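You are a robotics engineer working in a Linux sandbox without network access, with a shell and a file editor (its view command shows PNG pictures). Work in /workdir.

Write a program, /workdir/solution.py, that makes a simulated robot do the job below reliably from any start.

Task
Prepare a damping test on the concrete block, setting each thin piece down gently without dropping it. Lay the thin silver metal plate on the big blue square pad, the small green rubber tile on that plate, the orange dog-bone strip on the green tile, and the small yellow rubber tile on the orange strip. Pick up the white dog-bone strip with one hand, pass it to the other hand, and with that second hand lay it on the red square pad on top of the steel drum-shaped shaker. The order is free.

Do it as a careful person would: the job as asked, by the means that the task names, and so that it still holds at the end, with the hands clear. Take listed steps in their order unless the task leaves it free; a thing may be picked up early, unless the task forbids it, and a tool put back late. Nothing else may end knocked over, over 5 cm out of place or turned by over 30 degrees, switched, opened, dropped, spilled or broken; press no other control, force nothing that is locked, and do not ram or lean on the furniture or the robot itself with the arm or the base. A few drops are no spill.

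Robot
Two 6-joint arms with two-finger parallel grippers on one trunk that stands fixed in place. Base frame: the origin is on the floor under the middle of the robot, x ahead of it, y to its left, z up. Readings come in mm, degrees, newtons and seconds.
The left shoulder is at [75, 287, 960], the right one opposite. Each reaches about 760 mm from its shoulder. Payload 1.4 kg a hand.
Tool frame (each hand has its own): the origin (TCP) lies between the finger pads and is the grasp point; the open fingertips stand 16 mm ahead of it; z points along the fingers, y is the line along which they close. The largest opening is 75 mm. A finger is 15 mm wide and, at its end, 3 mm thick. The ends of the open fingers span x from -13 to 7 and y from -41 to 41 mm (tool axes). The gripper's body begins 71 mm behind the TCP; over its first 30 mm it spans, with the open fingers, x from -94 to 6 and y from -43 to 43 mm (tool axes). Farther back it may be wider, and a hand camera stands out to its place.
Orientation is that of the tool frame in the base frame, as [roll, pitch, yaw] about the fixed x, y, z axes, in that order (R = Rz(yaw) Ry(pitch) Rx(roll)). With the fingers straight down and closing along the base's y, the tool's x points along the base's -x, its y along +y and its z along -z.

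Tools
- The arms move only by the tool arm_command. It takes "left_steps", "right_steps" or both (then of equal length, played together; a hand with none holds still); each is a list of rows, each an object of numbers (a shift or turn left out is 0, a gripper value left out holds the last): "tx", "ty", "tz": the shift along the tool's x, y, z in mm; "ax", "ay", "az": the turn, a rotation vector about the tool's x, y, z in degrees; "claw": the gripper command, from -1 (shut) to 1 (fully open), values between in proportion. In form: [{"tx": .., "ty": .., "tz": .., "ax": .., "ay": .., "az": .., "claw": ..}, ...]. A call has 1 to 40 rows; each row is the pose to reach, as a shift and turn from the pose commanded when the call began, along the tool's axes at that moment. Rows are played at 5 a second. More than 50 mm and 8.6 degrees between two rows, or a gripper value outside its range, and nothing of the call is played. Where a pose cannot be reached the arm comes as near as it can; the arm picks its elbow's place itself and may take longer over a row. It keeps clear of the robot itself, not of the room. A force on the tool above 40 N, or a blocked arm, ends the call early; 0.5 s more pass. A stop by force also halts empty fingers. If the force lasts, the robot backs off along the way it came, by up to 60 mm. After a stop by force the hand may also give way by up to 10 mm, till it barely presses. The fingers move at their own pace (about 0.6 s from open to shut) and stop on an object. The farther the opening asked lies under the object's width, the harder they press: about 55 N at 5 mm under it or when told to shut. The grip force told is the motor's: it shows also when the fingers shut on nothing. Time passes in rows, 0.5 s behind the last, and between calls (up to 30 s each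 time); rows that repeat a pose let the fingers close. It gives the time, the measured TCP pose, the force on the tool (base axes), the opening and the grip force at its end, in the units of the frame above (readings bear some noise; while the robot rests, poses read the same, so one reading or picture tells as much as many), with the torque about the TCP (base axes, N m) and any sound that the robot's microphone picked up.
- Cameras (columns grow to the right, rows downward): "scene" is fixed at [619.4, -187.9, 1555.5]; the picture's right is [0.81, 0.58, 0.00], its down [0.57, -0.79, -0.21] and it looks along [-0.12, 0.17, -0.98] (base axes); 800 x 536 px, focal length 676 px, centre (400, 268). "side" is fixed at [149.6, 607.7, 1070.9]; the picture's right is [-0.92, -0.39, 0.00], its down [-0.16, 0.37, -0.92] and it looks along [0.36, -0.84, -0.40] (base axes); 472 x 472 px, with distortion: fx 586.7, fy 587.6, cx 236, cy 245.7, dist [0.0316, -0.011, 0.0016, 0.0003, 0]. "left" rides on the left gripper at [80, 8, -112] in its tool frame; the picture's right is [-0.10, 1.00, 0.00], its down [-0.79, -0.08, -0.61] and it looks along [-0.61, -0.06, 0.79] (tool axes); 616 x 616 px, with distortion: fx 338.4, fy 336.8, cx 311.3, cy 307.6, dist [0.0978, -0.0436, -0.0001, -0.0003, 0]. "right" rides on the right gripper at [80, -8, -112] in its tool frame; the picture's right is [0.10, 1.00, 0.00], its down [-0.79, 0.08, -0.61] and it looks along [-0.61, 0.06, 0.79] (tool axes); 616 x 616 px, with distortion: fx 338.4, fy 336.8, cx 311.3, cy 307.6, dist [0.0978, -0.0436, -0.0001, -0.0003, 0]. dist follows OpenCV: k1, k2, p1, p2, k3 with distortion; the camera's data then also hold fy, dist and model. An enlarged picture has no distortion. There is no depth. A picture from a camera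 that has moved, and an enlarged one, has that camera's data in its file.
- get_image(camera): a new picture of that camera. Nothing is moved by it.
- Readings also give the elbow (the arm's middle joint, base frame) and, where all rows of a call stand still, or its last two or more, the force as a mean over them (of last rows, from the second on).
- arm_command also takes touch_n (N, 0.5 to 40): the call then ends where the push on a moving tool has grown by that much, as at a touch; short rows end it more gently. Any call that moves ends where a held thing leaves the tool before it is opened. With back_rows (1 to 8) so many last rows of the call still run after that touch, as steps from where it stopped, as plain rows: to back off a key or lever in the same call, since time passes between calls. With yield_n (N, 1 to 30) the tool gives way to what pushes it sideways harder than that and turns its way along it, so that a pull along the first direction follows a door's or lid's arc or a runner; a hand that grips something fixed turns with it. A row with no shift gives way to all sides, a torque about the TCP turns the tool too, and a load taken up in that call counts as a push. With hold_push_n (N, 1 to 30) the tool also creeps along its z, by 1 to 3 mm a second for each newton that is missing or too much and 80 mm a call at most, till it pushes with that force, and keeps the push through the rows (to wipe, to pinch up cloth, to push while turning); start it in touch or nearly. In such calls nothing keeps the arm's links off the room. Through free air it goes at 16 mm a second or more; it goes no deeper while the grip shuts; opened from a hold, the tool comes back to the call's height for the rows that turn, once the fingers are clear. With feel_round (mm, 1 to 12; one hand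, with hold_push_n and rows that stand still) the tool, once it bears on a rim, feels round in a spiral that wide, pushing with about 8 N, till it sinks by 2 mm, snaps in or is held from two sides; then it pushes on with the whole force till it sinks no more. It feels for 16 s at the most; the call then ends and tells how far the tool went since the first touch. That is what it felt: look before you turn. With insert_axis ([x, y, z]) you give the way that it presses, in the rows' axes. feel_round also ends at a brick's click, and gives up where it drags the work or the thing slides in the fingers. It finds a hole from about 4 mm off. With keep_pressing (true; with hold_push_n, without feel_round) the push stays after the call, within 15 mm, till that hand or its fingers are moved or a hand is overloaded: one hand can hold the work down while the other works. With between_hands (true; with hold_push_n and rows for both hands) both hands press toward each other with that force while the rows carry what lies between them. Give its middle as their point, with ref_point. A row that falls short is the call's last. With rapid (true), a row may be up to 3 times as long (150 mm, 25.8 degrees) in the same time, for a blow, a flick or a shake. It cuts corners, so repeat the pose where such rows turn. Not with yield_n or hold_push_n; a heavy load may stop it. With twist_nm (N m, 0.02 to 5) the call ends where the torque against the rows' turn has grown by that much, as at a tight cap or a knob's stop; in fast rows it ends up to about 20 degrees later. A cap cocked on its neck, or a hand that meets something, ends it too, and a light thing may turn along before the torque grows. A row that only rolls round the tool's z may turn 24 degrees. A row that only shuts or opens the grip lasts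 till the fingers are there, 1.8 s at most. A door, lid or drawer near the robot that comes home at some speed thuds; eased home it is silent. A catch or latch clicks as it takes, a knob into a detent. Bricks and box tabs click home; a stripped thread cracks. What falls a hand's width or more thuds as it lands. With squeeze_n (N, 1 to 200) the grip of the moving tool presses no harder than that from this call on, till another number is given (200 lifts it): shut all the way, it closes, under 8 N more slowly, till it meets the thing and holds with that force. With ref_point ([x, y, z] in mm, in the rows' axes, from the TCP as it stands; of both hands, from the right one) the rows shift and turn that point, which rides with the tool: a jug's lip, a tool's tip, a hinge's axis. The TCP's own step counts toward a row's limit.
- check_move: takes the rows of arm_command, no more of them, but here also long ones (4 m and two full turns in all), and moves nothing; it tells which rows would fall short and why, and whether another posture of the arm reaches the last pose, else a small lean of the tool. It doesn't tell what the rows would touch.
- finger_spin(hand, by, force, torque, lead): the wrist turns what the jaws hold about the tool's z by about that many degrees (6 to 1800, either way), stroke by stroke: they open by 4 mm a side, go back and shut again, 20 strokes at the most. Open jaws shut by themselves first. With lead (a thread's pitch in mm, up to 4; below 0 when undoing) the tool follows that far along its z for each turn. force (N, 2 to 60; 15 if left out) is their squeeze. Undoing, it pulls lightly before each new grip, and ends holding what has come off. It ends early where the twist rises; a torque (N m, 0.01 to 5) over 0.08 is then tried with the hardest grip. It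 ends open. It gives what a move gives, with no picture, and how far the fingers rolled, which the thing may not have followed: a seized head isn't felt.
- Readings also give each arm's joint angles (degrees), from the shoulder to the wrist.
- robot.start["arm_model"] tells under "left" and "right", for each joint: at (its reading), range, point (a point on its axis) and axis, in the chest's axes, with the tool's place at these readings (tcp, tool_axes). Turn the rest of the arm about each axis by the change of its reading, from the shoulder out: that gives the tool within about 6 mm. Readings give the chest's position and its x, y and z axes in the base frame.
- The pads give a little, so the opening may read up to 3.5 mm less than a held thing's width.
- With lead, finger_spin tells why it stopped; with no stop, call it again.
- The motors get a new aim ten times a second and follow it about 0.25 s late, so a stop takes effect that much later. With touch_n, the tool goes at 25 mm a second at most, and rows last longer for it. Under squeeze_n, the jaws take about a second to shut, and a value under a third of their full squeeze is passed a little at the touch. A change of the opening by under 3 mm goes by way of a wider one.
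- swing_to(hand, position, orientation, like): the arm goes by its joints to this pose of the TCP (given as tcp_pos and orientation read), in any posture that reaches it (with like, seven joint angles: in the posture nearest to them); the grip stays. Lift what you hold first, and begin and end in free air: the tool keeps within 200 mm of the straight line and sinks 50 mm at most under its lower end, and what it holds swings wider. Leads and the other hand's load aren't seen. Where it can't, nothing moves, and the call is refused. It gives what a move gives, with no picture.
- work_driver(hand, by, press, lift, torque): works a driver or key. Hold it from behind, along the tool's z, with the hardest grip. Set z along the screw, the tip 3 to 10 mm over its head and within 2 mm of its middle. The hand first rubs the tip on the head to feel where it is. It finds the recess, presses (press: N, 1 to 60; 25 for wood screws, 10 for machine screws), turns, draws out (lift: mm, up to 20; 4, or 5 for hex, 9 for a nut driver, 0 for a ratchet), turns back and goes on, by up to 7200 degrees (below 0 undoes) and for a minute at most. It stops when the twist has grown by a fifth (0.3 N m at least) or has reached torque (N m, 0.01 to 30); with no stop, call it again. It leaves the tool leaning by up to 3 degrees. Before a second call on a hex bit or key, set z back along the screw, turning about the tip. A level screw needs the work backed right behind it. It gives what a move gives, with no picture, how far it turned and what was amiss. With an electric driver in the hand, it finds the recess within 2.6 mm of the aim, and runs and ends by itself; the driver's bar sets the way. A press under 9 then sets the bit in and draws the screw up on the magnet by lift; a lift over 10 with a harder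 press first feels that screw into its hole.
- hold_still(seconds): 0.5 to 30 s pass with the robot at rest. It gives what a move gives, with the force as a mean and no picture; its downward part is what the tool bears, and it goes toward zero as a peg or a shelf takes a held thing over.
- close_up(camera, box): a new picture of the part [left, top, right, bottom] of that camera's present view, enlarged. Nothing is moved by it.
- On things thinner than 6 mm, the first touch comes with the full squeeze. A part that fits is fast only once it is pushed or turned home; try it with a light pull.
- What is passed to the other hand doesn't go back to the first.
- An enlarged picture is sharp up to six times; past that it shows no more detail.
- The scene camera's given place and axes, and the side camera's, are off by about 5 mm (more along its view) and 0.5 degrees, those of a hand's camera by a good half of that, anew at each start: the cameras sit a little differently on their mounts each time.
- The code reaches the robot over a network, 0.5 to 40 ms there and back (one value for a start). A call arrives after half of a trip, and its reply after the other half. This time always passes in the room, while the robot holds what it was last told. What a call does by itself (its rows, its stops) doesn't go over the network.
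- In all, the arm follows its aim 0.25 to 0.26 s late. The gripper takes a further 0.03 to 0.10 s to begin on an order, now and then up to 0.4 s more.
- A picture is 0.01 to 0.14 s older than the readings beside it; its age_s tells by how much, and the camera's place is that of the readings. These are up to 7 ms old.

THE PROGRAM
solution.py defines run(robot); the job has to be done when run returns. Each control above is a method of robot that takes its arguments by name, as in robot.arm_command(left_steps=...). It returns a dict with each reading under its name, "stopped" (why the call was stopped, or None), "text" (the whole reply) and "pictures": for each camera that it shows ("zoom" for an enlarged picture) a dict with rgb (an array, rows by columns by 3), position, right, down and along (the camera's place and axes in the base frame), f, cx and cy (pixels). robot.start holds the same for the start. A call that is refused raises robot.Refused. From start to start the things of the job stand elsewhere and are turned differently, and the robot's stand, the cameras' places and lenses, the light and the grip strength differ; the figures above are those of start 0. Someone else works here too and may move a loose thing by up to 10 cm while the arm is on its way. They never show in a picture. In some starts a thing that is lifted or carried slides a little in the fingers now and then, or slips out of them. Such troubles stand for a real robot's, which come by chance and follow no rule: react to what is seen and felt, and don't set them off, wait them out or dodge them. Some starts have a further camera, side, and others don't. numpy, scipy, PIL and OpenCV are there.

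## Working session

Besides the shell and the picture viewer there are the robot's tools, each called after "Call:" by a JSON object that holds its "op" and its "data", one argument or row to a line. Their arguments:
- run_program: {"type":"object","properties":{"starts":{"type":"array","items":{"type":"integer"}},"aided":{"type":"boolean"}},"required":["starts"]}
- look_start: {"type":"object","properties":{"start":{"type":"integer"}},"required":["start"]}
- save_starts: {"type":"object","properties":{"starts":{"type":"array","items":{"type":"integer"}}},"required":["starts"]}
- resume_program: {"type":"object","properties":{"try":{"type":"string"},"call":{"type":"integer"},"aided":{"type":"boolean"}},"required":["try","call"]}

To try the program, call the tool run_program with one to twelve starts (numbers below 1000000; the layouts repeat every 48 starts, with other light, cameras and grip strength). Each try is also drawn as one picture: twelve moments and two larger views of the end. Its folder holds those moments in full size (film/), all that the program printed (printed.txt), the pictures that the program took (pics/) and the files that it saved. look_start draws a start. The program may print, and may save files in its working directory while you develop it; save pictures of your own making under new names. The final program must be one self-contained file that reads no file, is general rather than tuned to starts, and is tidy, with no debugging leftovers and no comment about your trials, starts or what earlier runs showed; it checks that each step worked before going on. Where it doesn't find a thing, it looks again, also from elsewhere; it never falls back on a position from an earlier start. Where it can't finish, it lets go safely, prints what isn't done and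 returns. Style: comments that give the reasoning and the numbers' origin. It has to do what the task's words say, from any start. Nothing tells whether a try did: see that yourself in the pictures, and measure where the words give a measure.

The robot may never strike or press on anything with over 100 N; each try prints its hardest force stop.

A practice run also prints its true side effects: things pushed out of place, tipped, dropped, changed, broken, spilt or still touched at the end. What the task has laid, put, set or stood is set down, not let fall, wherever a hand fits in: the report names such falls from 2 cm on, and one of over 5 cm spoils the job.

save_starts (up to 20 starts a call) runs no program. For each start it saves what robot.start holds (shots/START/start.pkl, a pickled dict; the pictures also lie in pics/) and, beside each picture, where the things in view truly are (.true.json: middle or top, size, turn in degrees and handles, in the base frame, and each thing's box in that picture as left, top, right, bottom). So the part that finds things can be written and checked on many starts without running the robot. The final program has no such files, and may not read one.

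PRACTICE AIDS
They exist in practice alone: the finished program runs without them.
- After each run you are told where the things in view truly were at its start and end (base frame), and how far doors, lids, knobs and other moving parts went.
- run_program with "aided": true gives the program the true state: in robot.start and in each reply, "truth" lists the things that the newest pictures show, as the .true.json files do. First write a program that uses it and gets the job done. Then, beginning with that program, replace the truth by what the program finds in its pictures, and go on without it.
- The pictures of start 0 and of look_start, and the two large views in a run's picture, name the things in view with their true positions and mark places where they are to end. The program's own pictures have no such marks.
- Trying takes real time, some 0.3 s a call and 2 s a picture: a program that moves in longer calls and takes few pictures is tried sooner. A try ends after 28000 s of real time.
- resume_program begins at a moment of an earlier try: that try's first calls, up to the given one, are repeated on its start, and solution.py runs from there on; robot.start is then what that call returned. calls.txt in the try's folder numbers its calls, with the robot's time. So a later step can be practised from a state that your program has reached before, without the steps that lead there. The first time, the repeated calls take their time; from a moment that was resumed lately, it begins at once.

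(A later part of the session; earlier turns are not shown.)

```bash
cd /workdir && wc -l src/*.py dev/*.py exp/*.py && cat src/p1_model.py
```

```text
  203 src/p1_model.py
  393 src/p2_plan.py
  442 src/p3_vision.py
  153 src/p5_arm.py
   44 dev/colstat.py
   32 dev/feas.py
   22 dev/feas2.py
   14 dev/feas3.py
   65 dev/geo.py
   10 dev/lib.py
   14 dev/logs.py
   20 dev/mini.py
   10 dev/mk.py
   13 dev/mont.py
   17 dev/summ.py
   32 dev/t_dims.py
   12 dev/t_err.py
   47 dev/t_fing.py
    9 dev/t_fing2.py
   22 dev/t_hand.py
   23 dev/t_scene.py
   23 dev/tr.py
   11 dev/viz.py
   46 exp/collect.py
 1677 total
import copy

import cv2
import numpy as np
from scipy import fft
from scipy.linalg import block_diag
from scipy.spatial import ConvexHull
from scipy.spatial.transform import Rotation

# ----------------------------------------------------------------------------
# Poses (4 x 4 matrices, mm; angles in degrees unless named otherwise)
# ----------------------------------------------------------------------------
inv = np.linalg.inv
norm = np.linalg.norm


def pose(p=(0, 0, 0), R=None):
    p = np.asarray(p, float)
    lead = p.shape[:-1] if R is None else np.broadcast_shapes(p.shape[:-1], np.shape(R)[:-2])
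    M = np.zeros(lead + (4, 4))
    M[..., :3, :3] = np.eye(3) if R is None else R
    M[..., :3, 3] = p
    M[..., 3, 3] = 1
    return M


def turn(axis, angle):
    """Rotation about the x (0), y (1) or z (2) axis; the angle may be an array."""
    a = np.radians(angle)
    i, j = (axis + 1) % 3, (axis + 2) % 3
    M = np.zeros(np.shape(a) + (4, 4))
    M[..., axis, axis] = M[..., 3, 3] = 1
    M[..., i, i] = M[..., j, j] = np.cos(a)
    M[..., j, i] = np.sin(a)
    M[..., i, j] = -np.sin(a)
    return M


def flat(x, y, z, yaw):
    return pose((x, y, z)) @ turn(2, yaw)


def yaw_of(M):
    return np.degrees(np.arctan2(M[..., 1, 0], M[..., 0, 0]))


def wrap(a, period=360):
    return (a + period / 2) % period - period / 2


def apply(M, points):
    return np.asarray(points, float) @ np.swapaxes(M[..., :3, :3], -1, -2) + \
        (M[..., None, :3, 3] if M.ndim > 2 else M[:3, 3])


def twist(v):
    """Pose from a shift (mm) and a rotation vector (degrees)."""
    v = np.asarray(v, float)
    return pose(v[..., :3], Rotation.from_rotvec(v[..., 3:], degrees=True).as_matrix())


def untwist(M):
    return np.concatenate([M[..., :3, 3], Rotation.from_matrix(M[..., :3, :3]).as_rotvec(degrees=True)], -1)


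def raised(M, dz):
    return pose((0, 0, dz)) @ M


# ----------------------------------------------------------------------------
# The arms. Lengths are those of robot.start["arm_model"], turned to the zero
# posture. Joints here: azimuth, shoulder, elbow, wrist pitch, wrist yaw, roll.
# ----------------------------------------------------------------------------
YAW_AXIS = {"left": (60, 300, 960), "right": (60, -300, 960)}
UPPER, FORE, WRIST, HAND = 264.0, (245.0, 60.0), 74.0, (166.3, 44.0)
# The elbow is straight at 13.8 degrees, so its range is cut off before that.
Q_MIN = np.array([-140, -88, 18, -88, -88, -118.0])
Q_MAX = np.array([140, 118, 175, 88, 88, 118.0])
FLANGE_TO_TCP = pose((HAND[0], 0, -HAND[1])) @ turn(1, 90)


def frames(side, q):
    """Shoulder, elbow, wrist pitch, wrist yaw and tool frames for joints q (..., 6)."""
    q = np.asarray(q, float)
    shoulder = pose(YAW_AXIS[side]) @ turn(2, q[..., 0]) @ pose((20, 0, 0)) @ turn(1, q[..., 1])
    elbow = shoulder @ pose((0, 0, UPPER)) @ turn(1, q[..., 2] - 90)
    pitch = elbow @ pose((FORE[0], 0, FORE[1])) @ turn(1, q[..., 3])
    yaw = pitch @ pose((WRIST, 0, 0)) @ turn(2, q[..., 4])
    return shoulder, elbow, pitch, yaw, yaw @ turn(0, q[..., 5]) @ FLANGE_TO_TCP


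def forward(side, q):
    return frames(side, q)[-1]


def inverse(side, tool):
    """Elbow-up joints for tool poses (..., 4, 4). Out of reach gives an elbow below its range."""
    F = tool @ inv(FLANGE_TO_TCP)
    p = F[..., :3, 3] - YAW_AXIS[side]
    azimuth = np.degrees(np.arctan2(p[..., 1], p[..., 0]))
    R = turn(2, -azimuth) @ F
    pitch = np.arctan2(-R[..., 2, 0], R[..., 0, 0])
    pitch = np.where(pitch < -np.pi / 2, pitch + 2 * np.pi, pitch)
    yaw = np.degrees(np.arcsin(np.clip(R[..., 1, 0], -1, 1)))
    roll = turn(2, -yaw) @ turn(1, -np.degrees(pitch)) @ R
    roll = np.degrees(np.arctan2(roll[..., 2, 1], roll[..., 1, 1]))
    r = np.hypot(p[..., 0], p[..., 1]) - 20 - WRIST * np.cos(pitch)
    z = p[..., 2] + WRIST * np.sin(pitch)
    fore, crank = np.hypot(*FORE), np.degrees(np.arctan2(FORE[1], FORE[0]))
    bend = np.arccos(np.clip((r * r + z * z - UPPER ** 2 - fore ** 2) / (2 * UPPER * fore), -1, 1))
    shoulder = np.degrees(np.arctan2(r, z) - np.arctan2(fore * np.sin(bend), UPPER + fore * np.cos(bend)))
    elbow = np.degrees(bend) + crank
    return np.stack([azimuth, shoulder, elbow, np.degrees(pitch) - shoulder - elbow + 90, yaw, roll], -1)


def joint_room(q):
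    """Degrees left to the nearest joint limit."""
    return np.minimum(q - Q_MIN, Q_MAX - q).min(-1)


def beads(a, b, radius, n):
    return np.c_[np.linspace(a, b, n), np.full(n, radius)]


# The robot as spheres (x, y, z, radius), measured in side views of the arm.
# A finger is a wedge: its outline in the tool's x and z, 3 mm thick at the tip
# and 24 mm at the root.
FINGER_OUTLINE = np.array([(7, 16), (-4, 16), (-15, 4), (-30, -13), (-52, -31), (-94, -52), (-94, -71), (7, -71)], float)
TIP = np.array([7.0, 0.0, 16.0])  # the fingers' lowest corner whenever the hand leans forward
FINGER_POINTS = np.array([(6, 15), (-3, 15), (5, 7), (-10, 7), (4, -2), (-18, -2), (3, -13), (-12, -13), (-27, -14),
                          (1, -27), (-20, -25), (-38, -26), (-1, -42), (-27, -42), (-50, -37), (-63, -44), (-75, -50),
                          (-86, -58), (-3, -60), (-30, -60), (-60, -60)], float)
PALM = np.vstack([beads((x, -36, -82), (x, 36, -82), 11, 6) for x in (-84, -64, -44, -24, -4)] +
                 [beads((-44, 0, -110), (-44, 0, -170), 30, 4), beads((-15, 0, -121), (65, 0, -121), 9, 7),
                  [(86, 0, -120, 21), (-80, 0, -110, 18)]])
LINKS = (beads((0, 0, 0), (0, 0, UPPER), 42, 6),
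         np.vstack([beads((30, 0, 45), (FORE[0], 0, FORE[1]), 38, 7)]),
         np.vstack([[(0, 0, 0, 44), (30, 0, 35, 36)], beads((WRIST, 0, 40), (WRIST, 0, 60), 35, 2)]))


def finger_spheres(opening):
    half = (3 + (16 - FINGER_POINTS[:, 1]) * 21 / 73) / 2
    return np.vstack([np.c_[FINGER_POINTS[:, 0], s * (opening / 2 + half), FINGER_POINTS[:, 1], half] for s in (-1, 1)])


def arm_spheres(side, q, opening, load=None):
    """Centres (..., n, 3) and radii of one arm: the fingers first, then the load (spheres in tool axes) last."""
    F = frames(side, q)
    parts = [(F[4], finger_spheres(opening)), (F[4], PALM), (F[2], LINKS[2]), (F[1], LINKS[1]), (F[0], LINKS[0])]
    if load is not None:
        parts.append((F[4], load))
    return np.concatenate([apply(M, s[:, :3]) for M, s in parts], -2), np.concatenate([s[:, 3] for _, s in parts])


N_FINGER = 2 * len(FINGER_POINTS)
N_HAND = N_FINGER + len(PALM) + len(LINKS[2])


class Solid:
    """An upright box (three half sizes) or cylinder (radius, half height)."""

    def __init__(self, place, half):
        self.place, self.half = place, np.array(half, float)

    def moved(self, M):
        return Solid(M @ self.place, self.half)

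    def distance(self, points):
        p = np.abs((points - self.place[:3, 3]) @ self.place[:3, :3])
        if len(self.half) == 2:
            p = np.stack([np.hypot(p[..., 0], p[..., 1]), p[..., 2]], -1)
        d = p - self.half
        return np.sqrt((np.maximum(d, 0) ** 2).sum(-1)) + np.minimum(d.max(-1), 0)


def box(x, y, z, yaw=0.0):
    ranges = np.array([x, y, z], float)
    return Solid(turn(2, yaw) @ pose(ranges.mean(1)), (ranges[:, 1] - ranges[:, 0]) / 2)


def drum(radius, z):
    return Solid(pose((0, 0, np.mean(z))), (radius, (z[1] - z[0]) / 2))


TRUNK = [box((-65, 172), (-422, 422), (830, 893)), drum(75, (0, 830)), drum(60, (893, 1500))]

# ----------------------------------------------------------------------------
# The fixed rig in the bench frame: origin on the floor under the shaker's
# axis, x along its side plates away from the controls, y to the left. Sizes
# were measured in top views of the rig. Where the rig stands is found anew.
# ----------------------------------------------------------------------------
BLOCK_TOP, BOARD_TOP, TABLE_TOP = 550.0, 572.0, 886.0
BLOCK = box((-253, 283), (-546, 292), (0, BLOCK_TOP), -1.9)
BOARD = box((-135, 135), (-172.5, 172.5), (BLOCK_TOP, BOARD_TOP))
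SHAKER = [box((-108, 108), (118, 131), (BOARD_TOP, 875)), box((-108, 108), (-131, -118), (BOARD_TOP, 875)),
          box((-108, 108), (-131, 131), (BOARD_TOP, 586)), drum(107, (600, 864)), drum(36, (864, TABLE_TOP)),
          box((-13, 13), (-143, 143), (741, 767))]
BLOWER = box((170, 285), (10, 170), (BLOCK_TOP, 650), -1.9)
NEIGHBOURS = [BLOWER,
              box((-235, -5), (-535, -275), (BLOCK_TOP, 730), -1.9),   # sweep controller
              box((125, 185), (-440, -255), (BLOCK_TOP, 730), -1.9),   # sensor posts
              box((15, 290), (185, 1200), (945, 1010), -1.9),          # wing of the model aircraft
              box((-290, 300), (730, 1400), (0, 660), -1.9)]           # the second block and what stands on it
```

```bash
cd /workdir && cat src/p2_plan.py
```

```text
# ----------------------------------------------------------------------------
# The pieces. A piece's frame sits in the middle of its underside, x along it.
# ----------------------------------------------------------------------------
SIZE = {"plate": (60, 30, 2), "blue": (70, 70, 20), "red": (70, 70, 20), "green": (44, 44, 16),
        "yellow": (44, 44, 16), "orange": (120, 24, 6), "white": (120, 24, 6)}
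STRIPS = ("orange", "white")
TAB_FROM, NECK_TO, NECK_WIDTH = 36.0, 26.4, 8.0  # the dog-bone's outline, from its middle
GOAL = {"plate": "blue", "green": "plate", "orange": "green", "yellow": "orange", "white": "red"}
OTHER = {"left": "right", "right": "left"}
HOVER = 55.0  # height from which a piece is looked at and approached


def piece_solids(name, M):
    half = np.array(SIZE[name]) / 2
    if name not in STRIPS:
        return [Solid(M @ pose((0, 0, half[2])), half)]
    return [Solid(M @ pose((0, 0, 3)), (60, NECK_WIDTH / 2, 3))] + \
        [Solid(M @ pose((s * 45, 0, 3)), (15, 12, 3)) for s in (-1, 1)]


def piece_spheres(name, M):
    """The piece as small spheres, for a load in the hand."""
    x, y, z = np.array(SIZE[name]) / 2
    r = min(z, 5)
    points = [(a, b, z) for a in np.linspace(r - x, x - r, 5) for b in (r - y, y - r)]
    return np.c_[apply(M, points), np.full(len(points), r)]


class World:
    """What is known to stand where, in the base frame."""

    def __init__(self, bench, pieces):
        self.bench, self.pieces = bench, dict(pieces)
        self.block, self.board = BLOCK.moved(bench), BOARD.moved(bench)
        self.rig = [s.moved(bench) for s in SHAKER + NEIGHBOURS]

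    def changed(self, **pieces):
        return World(self.bench, {n: M for n, M in {**self.pieces, **pieces}.items() if M is not None})

    def top(self, name):
        return self.pieces[name] @ pose((0, 0, SIZE[name][2]))

    def gaps(self, side, q, opening, load=None, skip=(), other=None):
        """Least distances for joints q (n, 6): of the arm from the rig, the trunk and the other arm
        (spheres); of fingers and load from low things; of the rest of the hand from low things
        and the block; of fingers and load from the block."""
        C, r = arm_spheres(side, q, opening, load)
        C = C.astype(np.float32)
        fine = np.arange(len(r)) < N_FINGER
        if load is not None:
            fine[-len(load):] = True

        def nearest(solids):
            d = np.full(C.shape[:2], 99.0)
            for s in solids:
                # Nothing of an arm lies more than 130 mm from one of these few spheres.
                rows = s.distance(C[:, N_FINGER + 14::9]).min(1) < 230
                if rows.any():
                    d[rows] = np.minimum(d[rows], s.distance(C[rows]) - r)
            return d

        rig = nearest(self.rig).min(1)
        rig = np.minimum(rig, nearest(TRUNK)[:, :N_HAND + len(LINKS[1])].min(1))
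        if other is not None:
            rig = np.minimum(rig, sphere_gap((C, r), other))
        low = nearest([self.board] + [s for n, M in self.pieces.items() if n not in skip for s in piece_solids(n, M)])
        block = nearest([self.block])
        return rig, low[:, fine].min(1), np.minimum(low, block)[:, ~fine].min(1), block[:, fine].min(1)


def sphere_gap(a, b):
    (A, ra), (B, rb) = a, b
    A, B = A.astype(np.float32), B.astype(np.float32)
    d2 = (A * A).sum(-1)[..., :, None] + (B * B).sum(-1)[..., None, :] - 2 * A @ np.swapaxes(B, -1, -2)
    return (np.sqrt(np.maximum(d2, 0)) - (ra[:, None] + rb).astype(np.float32)).min((-1, -2))


# ----------------------------------------------------------------------------
# Grasps. A margin of 1 is ample: 15 mm from the rig, 5 mm between a finger and
# a low thing, 10 mm under the camera and 12 degrees to every joint limit. The
# camera puts the fingertips within about 2 mm and the hand within 1 degree.
# ----------------------------------------------------------------------------
def margin(world, side, tool, opening, load=None, skip=(), rises=(0, 20, HOVER)):
    """Margin of tool poses (n, 4, 4) and of the way straight up from them."""
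    worst = np.ones(len(tool))
    for dz in rises:
        q = inverse(side, raised(tool, dz))
        worst = np.minimum(worst, joint_room(q) / 12)
        live = worst > 0
        if live.any():
            rig, fine, body, _ = world.gaps(side, q[live], opening, load, skip)
            worst[live] = np.minimum.reduce([worst[live], rig / 15, fine / 5, body / 10])
    return worst


def grip_pose(heading, along, height, tilt, lean=0.0, skew=0.0):
    """Tool pose in a piece's frame. The fingers close across the heading, their tips `along` it from
    the middle and `height` over the underside; the hand tilts forward, leans sideways, and is skewed."""
    along, height, tilt = np.broadcast_arrays(along, height, tilt)
    height = height + 5 * np.abs(np.sin(np.radians(tilt)))  # the tip is 10 mm long
    return turn(2, heading) @ pose(np.stack([along, 0 * along, height], -1)) @ turn(2, skew) @ turn(0, lean) \
        @ turn(1, 180 - tilt) @ pose((-2, 0, -16))


class Grasp:
    """One way to hold a piece. A leaning or skewed hand turns the piece square as it shuts."""

    def __init__(self, name, heading, along, tilt, lean=0.0, skew=0.0):
        self.name, self.heading, self.along, self.tilt, self.lean, self.skew = name, heading, along, tilt, lean, skew
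        self.width = SIZE[name][1 if heading % 180 == 0 else 0]
        if name in STRIPS and abs(along) < NECK_TO:
            self.width = NECK_WIDTH
        self.opening = min(self.width + 13, 75)
        # Thin pieces are taken with the tips on the block, tiles with the tips well above their underside.
        self.height = 4.0 if SIZE[name][2] > 10 else 0.0
        self.cost = abs(lean) / 70 + abs(skew) / 100 + 0.25 * (self.width > 50)
        if name == "plate":
            self.cost += abs(tilt) / 150  # upright tips bear on the 2 mm edge with their whole length
        else:
            self.cost += abs(tilt - 15) / 400
        if name in STRIPS:
            self.cost += 0.04 * (abs(along) > 50)
        else:
            self.cost += abs(along) / 100

    def key(self):
        return self.along, self.tilt, self.heading % 180 if self.name == "plate" else 0

    def lift(self):
        """How far the middle between the tips rises when the lower tip of a leaning hand is on the block."""
        return (self.opening / 2 + 3) * abs(np.sin(np.radians(self.lean)))

    def tool(self):
        return grip_pose(self.heading, self.along, self.height + self.lift(), self.tilt, self.lean, self.skew)

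    def hold(self):
        """The piece in tool axes once it is held."""
        return inv(grip_pose(self.heading, self.along, self.height, self.tilt))


def grasp_choices(name):
    tilts = np.arange(-20, 61, 5.0)
    if name not in STRIPS:
        return [Grasp(name, h, a, t, 0, k) for h in (0, 90, 180, 270) for a in (0, -7, 7) for t in tilts
                for k in (0, -10, 10)]
    # A lean of 16 degrees on the neck, or 8 on a tab, leaves the upper finger 3 of the 6 mm to bear on.
    return [Grasp(name, h, a, t, lean, k) for h in (0, 180) for a in (-53, -47, -16, -8, 0, 8, 16, 47, 53)
            for t in tilts for lean in ((0, -8, 8, -16, 16) if abs(a) < NECK_TO else (0, -8, 8))
            for k in (0, -10, 10, -20, 20)]


def ranked_picks(world, name, side, shunned=()):
    """The best pick for each way of holding the piece, as (score, grasp), best first."""
    grasps = [g for g in grasp_choices(name) if (side, g.heading) + g.key() not in shunned]
    H, A, Z, T, L, K, cost, opening = np.array([(g.heading, g.along, g.height + g.lift(), g.tilt, g.lean, g.skew,
                                                 g.cost, g.opening) for g in grasps]).T
    tools = world.pieces[name] @ grip_pose(H, A, Z, T, L, K)
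    score = np.minimum(joint_room(inverse(side, tools)) / 12, 1) - cost
    best = {}
    order = [i for i in np.argsort(-score) if score[i] > -0.3]
    for start in range(0, len(order), 300):
        chunk = np.array([i for i in order[start:start + 300] if score[i] > best.get(grasps[i].key(), (-9,))[0]], int)
        if best and score[order[start]] < max(s for s, _ in best.values()) - 0.35:
            break
        for w in np.unique(opening[chunk]):
            ids = chunk[opening[chunk] == w]
            for i, m in zip(ids, margin(world, side, tools[ids], w, skip=(name,))):
                if m > 0.15 and m - cost[i] > best.get(grasps[i].key(), (-9,))[0]:
                    best[grasps[i].key()] = (m - cost[i], grasps[i])
    return sorted(best.values(), key=lambda e: -e[0])


def ranked_lays(world, name, side, hold, width, spot):
    """Ways to lay a held piece on a spot, as (score, pose of the piece), best first."""
    yaws = np.arange(0, 360, 10.0)
    # A strip may lie a little short of the red pad's middle where the arm reaches no farther.
    shorts = (0, 8, 16, 22) if name == "white" and spot[2, 3] > TABLE_TOP else (0,)
    lays = []
    for short in shorts:
        places = pose(spot[:3, 3]) @ turn(2, yaws) @ pose((short * np.sign(inv(hold)[0, 3]), 0, 0))
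        tools = places @ inv(hold)
        under = [n for n, M in world.pieces.items()
                 if norm(M[:2, 3] - spot[:2, 3]) < 25 and M[2, 3] < spot[2, 3] and n in GOAL.values()]
        m = margin(world, side, tools, width + 10, piece_spheres(name, hold), skip=[name] + under)
        m -= short / 80 + np.abs(inverse(side, tools)[:, 5]) / 1500
        lays += [(s, M) for s, M in zip(m, places) if s > 0]
        if lays and max(s for s, _ in lays) > 0.8:
            break
    return sorted(lays, key=lambda e: -e[0])


def plan_move(world, name, shunned=()):
    """Best (score, side, grasp) to take a piece to its goal with one hand, or None."""
    best = None
    picks = [(s, side, g) for side in OTHER for s, g in ranked_picks(world, name, side, shunned)]
    for score, side, g in sorted(picks, key=lambda e: -e[0]):
        if best and score <= best[0]:
            break
        lays = ranked_lays(world, name, side, g.hold(), g.width, world.top(GOAL[name]))
        if lays:
            score -= 1 - lays[0][0]
            if not best or score > best[0]:
                best = (score, side, g)
    return best


# ----------------------------------------------------------------------------
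# The handover
# ----------------------------------------------------------------------------
BACK_OFF = 45.0  # a hand comes to the strip, and leaves it, along its fingers from this far


def second_grasps(world, side):
    """Ways of holding the white strip by a tab with which this hand can lay it on the red pad."""
    found = []
    for along in (-48, -54):
        for tilt in np.arange(20, 96, 5.0):
            g = Grasp("white", 0, along, tilt)
            lays = ranked_lays(world, "white", side, g.hold(), g.width, world.top("red"))
            if lays:
                found.append((lays[0][0] - g.cost, along, tilt))
    return found


def plan_handover(world, giver, hold, width, seconds):
    """Best (score, pose of the strip, the taker's grasp) for a strip that the giver holds, or None."""
    taker = OTHER[giver]
    rest = np.array([0, 30, 90, 0, 0, 0.0])
    hand = N_FINGER + len(PALM)

    def hand_spheres(tool, opening):
        C, r = arm_spheres(giver, rest, opening)
        return apply(tool @ inv(forward(giver, rest)), C[:hand]), r[:hand]

    pairs = []
    for score, along, tilt in seconds:
        for heading in (0, 180):
            g = Grasp("white", heading, along, tilt)
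            gap = min(sphere_gap(hand_spheres(inv(hold), width + 16), hand_spheres(g.tool() @ pose((0, 0, -d)), 44))
                      for d in (0, BACK_OFF / 2))
            pairs.append((score - max(0, 1 - gap / 18), g))
    # The strip is passed over the block and low, so that it comes to no harm should it slip.
    X, Y, Z, W = [a.ravel() for a in np.meshgrid(np.arange(250, 600, 30.0), np.arange(-270, 271, 30.0),
                                                 (625.0, 665.0, 720.0, 800.0), np.arange(0, 360, 15.0))]
    places = pose(np.c_[X, Y, Z]) @ turn(2, W)
    inside = -Solid(world.block.place, world.block.half + (0, 0, 2000)).distance(places[:, :3, 3])
    cost = (Z - 625) / 700 + 0.3 * np.clip(1 - inside / 50, 0, 1.5) + np.clip(-inside, 0, 400) / 2000
    room = np.minimum(joint_room(inverse(giver, places @ inv(hold))) / 15, 1)
    best = None
    for pair_score, g in sorted(pairs, key=lambda e: -e[0])[:6]:
        if best and pair_score <= best[0] or pair_score < -0.3:
            break
        bound = np.minimum(room, joint_room(inverse(taker, places @ g.tool())) / 15)
        order = [i for i in np.argsort(cost - bound)[:900] if bound[i] > 0.3]
        for start in range(0, len(order), 100):
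            ids = np.array(order[start:start + 100])
            if best and pair_score + bound[ids[0]] - 1 - cost[ids[0]] <= best[0]:
                break
            m, arms = bound[ids], []
            for side, tool, w in ((giver, inv(hold), width + 16), (taker, g.tool(), 44)):
                for d in (BACK_OFF, 0):
                    q = inverse(side, places[ids] @ tool @ pose((0, 0, -d)))
                    m = np.minimum.reduce([m, joint_room(q) / 15] + [x / 22 for x in world.gaps(side, q, w, skip=("white",))])
                arms.append(arm_spheres(side, q, w))
            for a, b in (arms, arms[::-1]):
                m = np.minimum(m, sphere_gap((a[0][:, hand:], a[1][hand:]), b) / 25)
            i = np.argmax(m - cost[ids])
            if m[i] > 0.3 and (not best or pair_score + m[i] - 1 - cost[ids[i]] > best[0]):
                best = (pair_score + m[i] - 1 - cost[ids[i]], places[ids[i]], g)
    return best


def plan_white(world, shunned=()):
    """Best (score, giver, grasp) for the white strip, or None."""
    best = None
    for giver in OTHER:
        picks = [(s - 0.3 * (g.along > -TAB_FROM), g) for s, g in ranked_picks(world, "white", giver, shunned)]
        seconds = second_grasps(world, OTHER[giver]) if picks else []
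        for score, g in sorted(picks, key=lambda e: -e[0])[:8] if seconds else []:
            if best and score + max(seconds)[0] - 1 <= best[0] + 0.05:
                break
            handover = plan_handover(world, giver, g.hold(), g.width, seconds)
            if handover and (not best or score + handover[0] - 1 > best[0]):
                best = (score + handover[0] - 1, giver, g)
    return best


# ----------------------------------------------------------------------------
# Paths: straight legs in (x, y, z, heading, lean, tilt), so a load stays level
# ----------------------------------------------------------------------------
def to_coordinates(side, tool):
    heading, lean, pitch = Rotation.from_matrix(tool[:3, :3]).as_euler("ZXY", degrees=True)
    azimuth = inverse(side, tool)[0]
    return np.r_[tool[:3, 3], azimuth + wrap(heading - azimuth), lean, wrap(180 - pitch)]


def from_coordinates(c):
    return pose(c[..., :3]) @ turn(2, c[..., 3]) @ turn(0, c[..., 4]) @ turn(1, 180 - c[..., 5])


def path_length(c):
    step = np.diff(c, axis=-2)
    return np.maximum(norm(step[..., :3], axis=-1), 4 * norm(step[..., 3:], axis=-1))


def plan_path(world, side, start, goal, opening, load=None, skip=(), other=None):
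    """Corners of a path between two tool poses and its least gap. It keeps 30 mm from everything
    where it can, and otherwise hardly less than its two ends do."""
    a, b = to_coordinates(side, start), to_coordinates(side, goal)
    n = int(np.clip(path_length(np.array([a, b]))[0] / 35, 4, 10))
    t = np.linspace(0, 1, n + 1)[:, None]

    def gaps_along(corners):
        c = np.concatenate([corners[:, i, None] * (1 - t) + corners[:, i + 1, None] * t for i in range(3)], 1)
        q = inverse(side, from_coordinates(c.reshape(-1, 6)))
        gap = np.stack(world.gaps(side, q, opening, load, skip, other) + (joint_room(q) * 4,))
        return gap.reshape(5, len(corners), -1), c

    best = np.linspace(a, b, 4)
    ends = gaps_along(best[None])[0][:, :, [0, -1], None]
    rng = np.random.default_rng(0)
    for spread in (0, 1, 1, 1, .6, .6, .3, .3, .15, 1.5, 1, .5, .3, .15):
        corners = np.repeat(best[None], 1 if spread == 0 else 30, 0)
        shared = rng.normal(size=(len(corners) - 1, 1, 6))
        corners[1:, 1:3] += spread * (shared + 0.7 * rng.normal(size=(len(corners) - 1, 2, 6))) * (50, 50, 45, 12, 2, 7)
        gap, c = gaps_along(corners)
        way = np.c_[np.zeros(len(c)), np.cumsum(path_length(c), 1)]
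        wanted = np.minimum(30, np.minimum(ends[:, :, 0] + 0.15 * way, ends[:, :, 1] + 0.15 * (way[:, -1:] - way)) - 2)
        short = np.maximum(wanted - gap, 0).max(0)
        i = np.argmin(way[:, -1] + 25 * short.max(1) + 60 * short.mean(1))
        best, least = corners[i], gap[:4, i].min()
        if short[i].max() < (4 if spread != .15 else 12):
            break
    return best, least


# ----------------------------------------------------------------------------
# Places to look from, and to wait at
# ----------------------------------------------------------------------------
EYE = np.array([80.0, 0.0, -112.0])  # the hand camera, in tool axes; it looks 37.6 degrees towards -x


def off_centre(tool, point):
    """Degrees between a point and the middle of the free part of the hand's picture, above the fingertips."""
    ray = apply(inv(tool), [point])[:, 0] - EYE
    return np.degrees(np.arccos(ray @ turn(1, -19)[:3, 2] / norm(ray, axis=-1)))


def clearance(world, side, tools, opening, load=None, skip=()):
    """Least gap at each tool pose; 4 mm stand for a degree to a joint's limit."""
    q = inverse(side, tools)
    gap = joint_room(q) * 4
    live = gap > 0
    if live.any():
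        gap[live] = np.minimum.reduce((gap[live],) + world.gaps(side, q[live], opening, load, skip))
    return gap


def standoff(world, side, tool, point, opening, load=None, wanted=35.0):
    """A pose above `tool` that shows a point and is safe while the arm's error is not yet measured there."""
    back, aside, up, tilt = (a.ravel() for a in np.meshgrid((0, 30, 60, 100), (-60, -30, 0, 30, 60), (40, 55, 80, 120), (0, 15)))
    c = to_coordinates(side, tool)
    shift = np.c_[-back, aside, up] @ turn(2, c[3])[:3, :3].T
    tools = from_coordinates(c + np.c_[shift, 0 * up, 0 * up, -tilt])
    cost = np.maximum(wanted - clearance(world, side, tools, opening, load), 0) \
        + norm(shift, axis=1) / 12 + tilt / 4 + np.maximum(off_centre(tools, point) - 10, 0)
    return tools[np.argmin(cost)]


def vantage(world, point):
    """(side, tool pose) from which a hand camera has a clear view of the block round a point, or None."""
    heading, down, far = (a.ravel() for a in np.meshgrid(np.arange(0, 360, 15.0), (45, 57, 70), (260, 330, 400)))
    sight = (turn(2, heading) @ turn(1, down))[:, :3, 0]
    tools = pose(point - far[:, None] * sight) @ turn(2, heading) @ turn(1, 109 + down) @ pose(-EYE)
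    line = point + (0, 0, 10) - np.linspace(0.1, 1, 12)[:, None, None] * far[:, None] * sight
    free = np.min([s.distance(line).min(0) for s in world.rig + TRUNK], 0)
    options = []
    for side in OTHER:
        gap = clearance(world, side, tools, 75)
        score = np.where((gap > 25) & (free > 3), np.minimum(gap, 45) + np.minimum(free, 40) / 2 + down / 5 - far / 25, -99)
        options.append((score.max(), side, tools[score.argmax()]))
    score, side, tool = max(options, key=lambda e: e[0])
    return (side, tool) if score > -99 else None


def resting_pose(world, side):
    """High, near its own shoulder and turned away from the other arm."""
    outward = np.arange(-20, 51, 10.0)
    q = np.array([(a * (1 if side == "left" else -1), 5, 95, 70, 0, 0) for a in outward])
    tools = forward(side, q)
    return tools[np.argmax(np.minimum(world.gaps(side, q, 75)[0], 70) - np.abs(outward - 20) / 2)]
```

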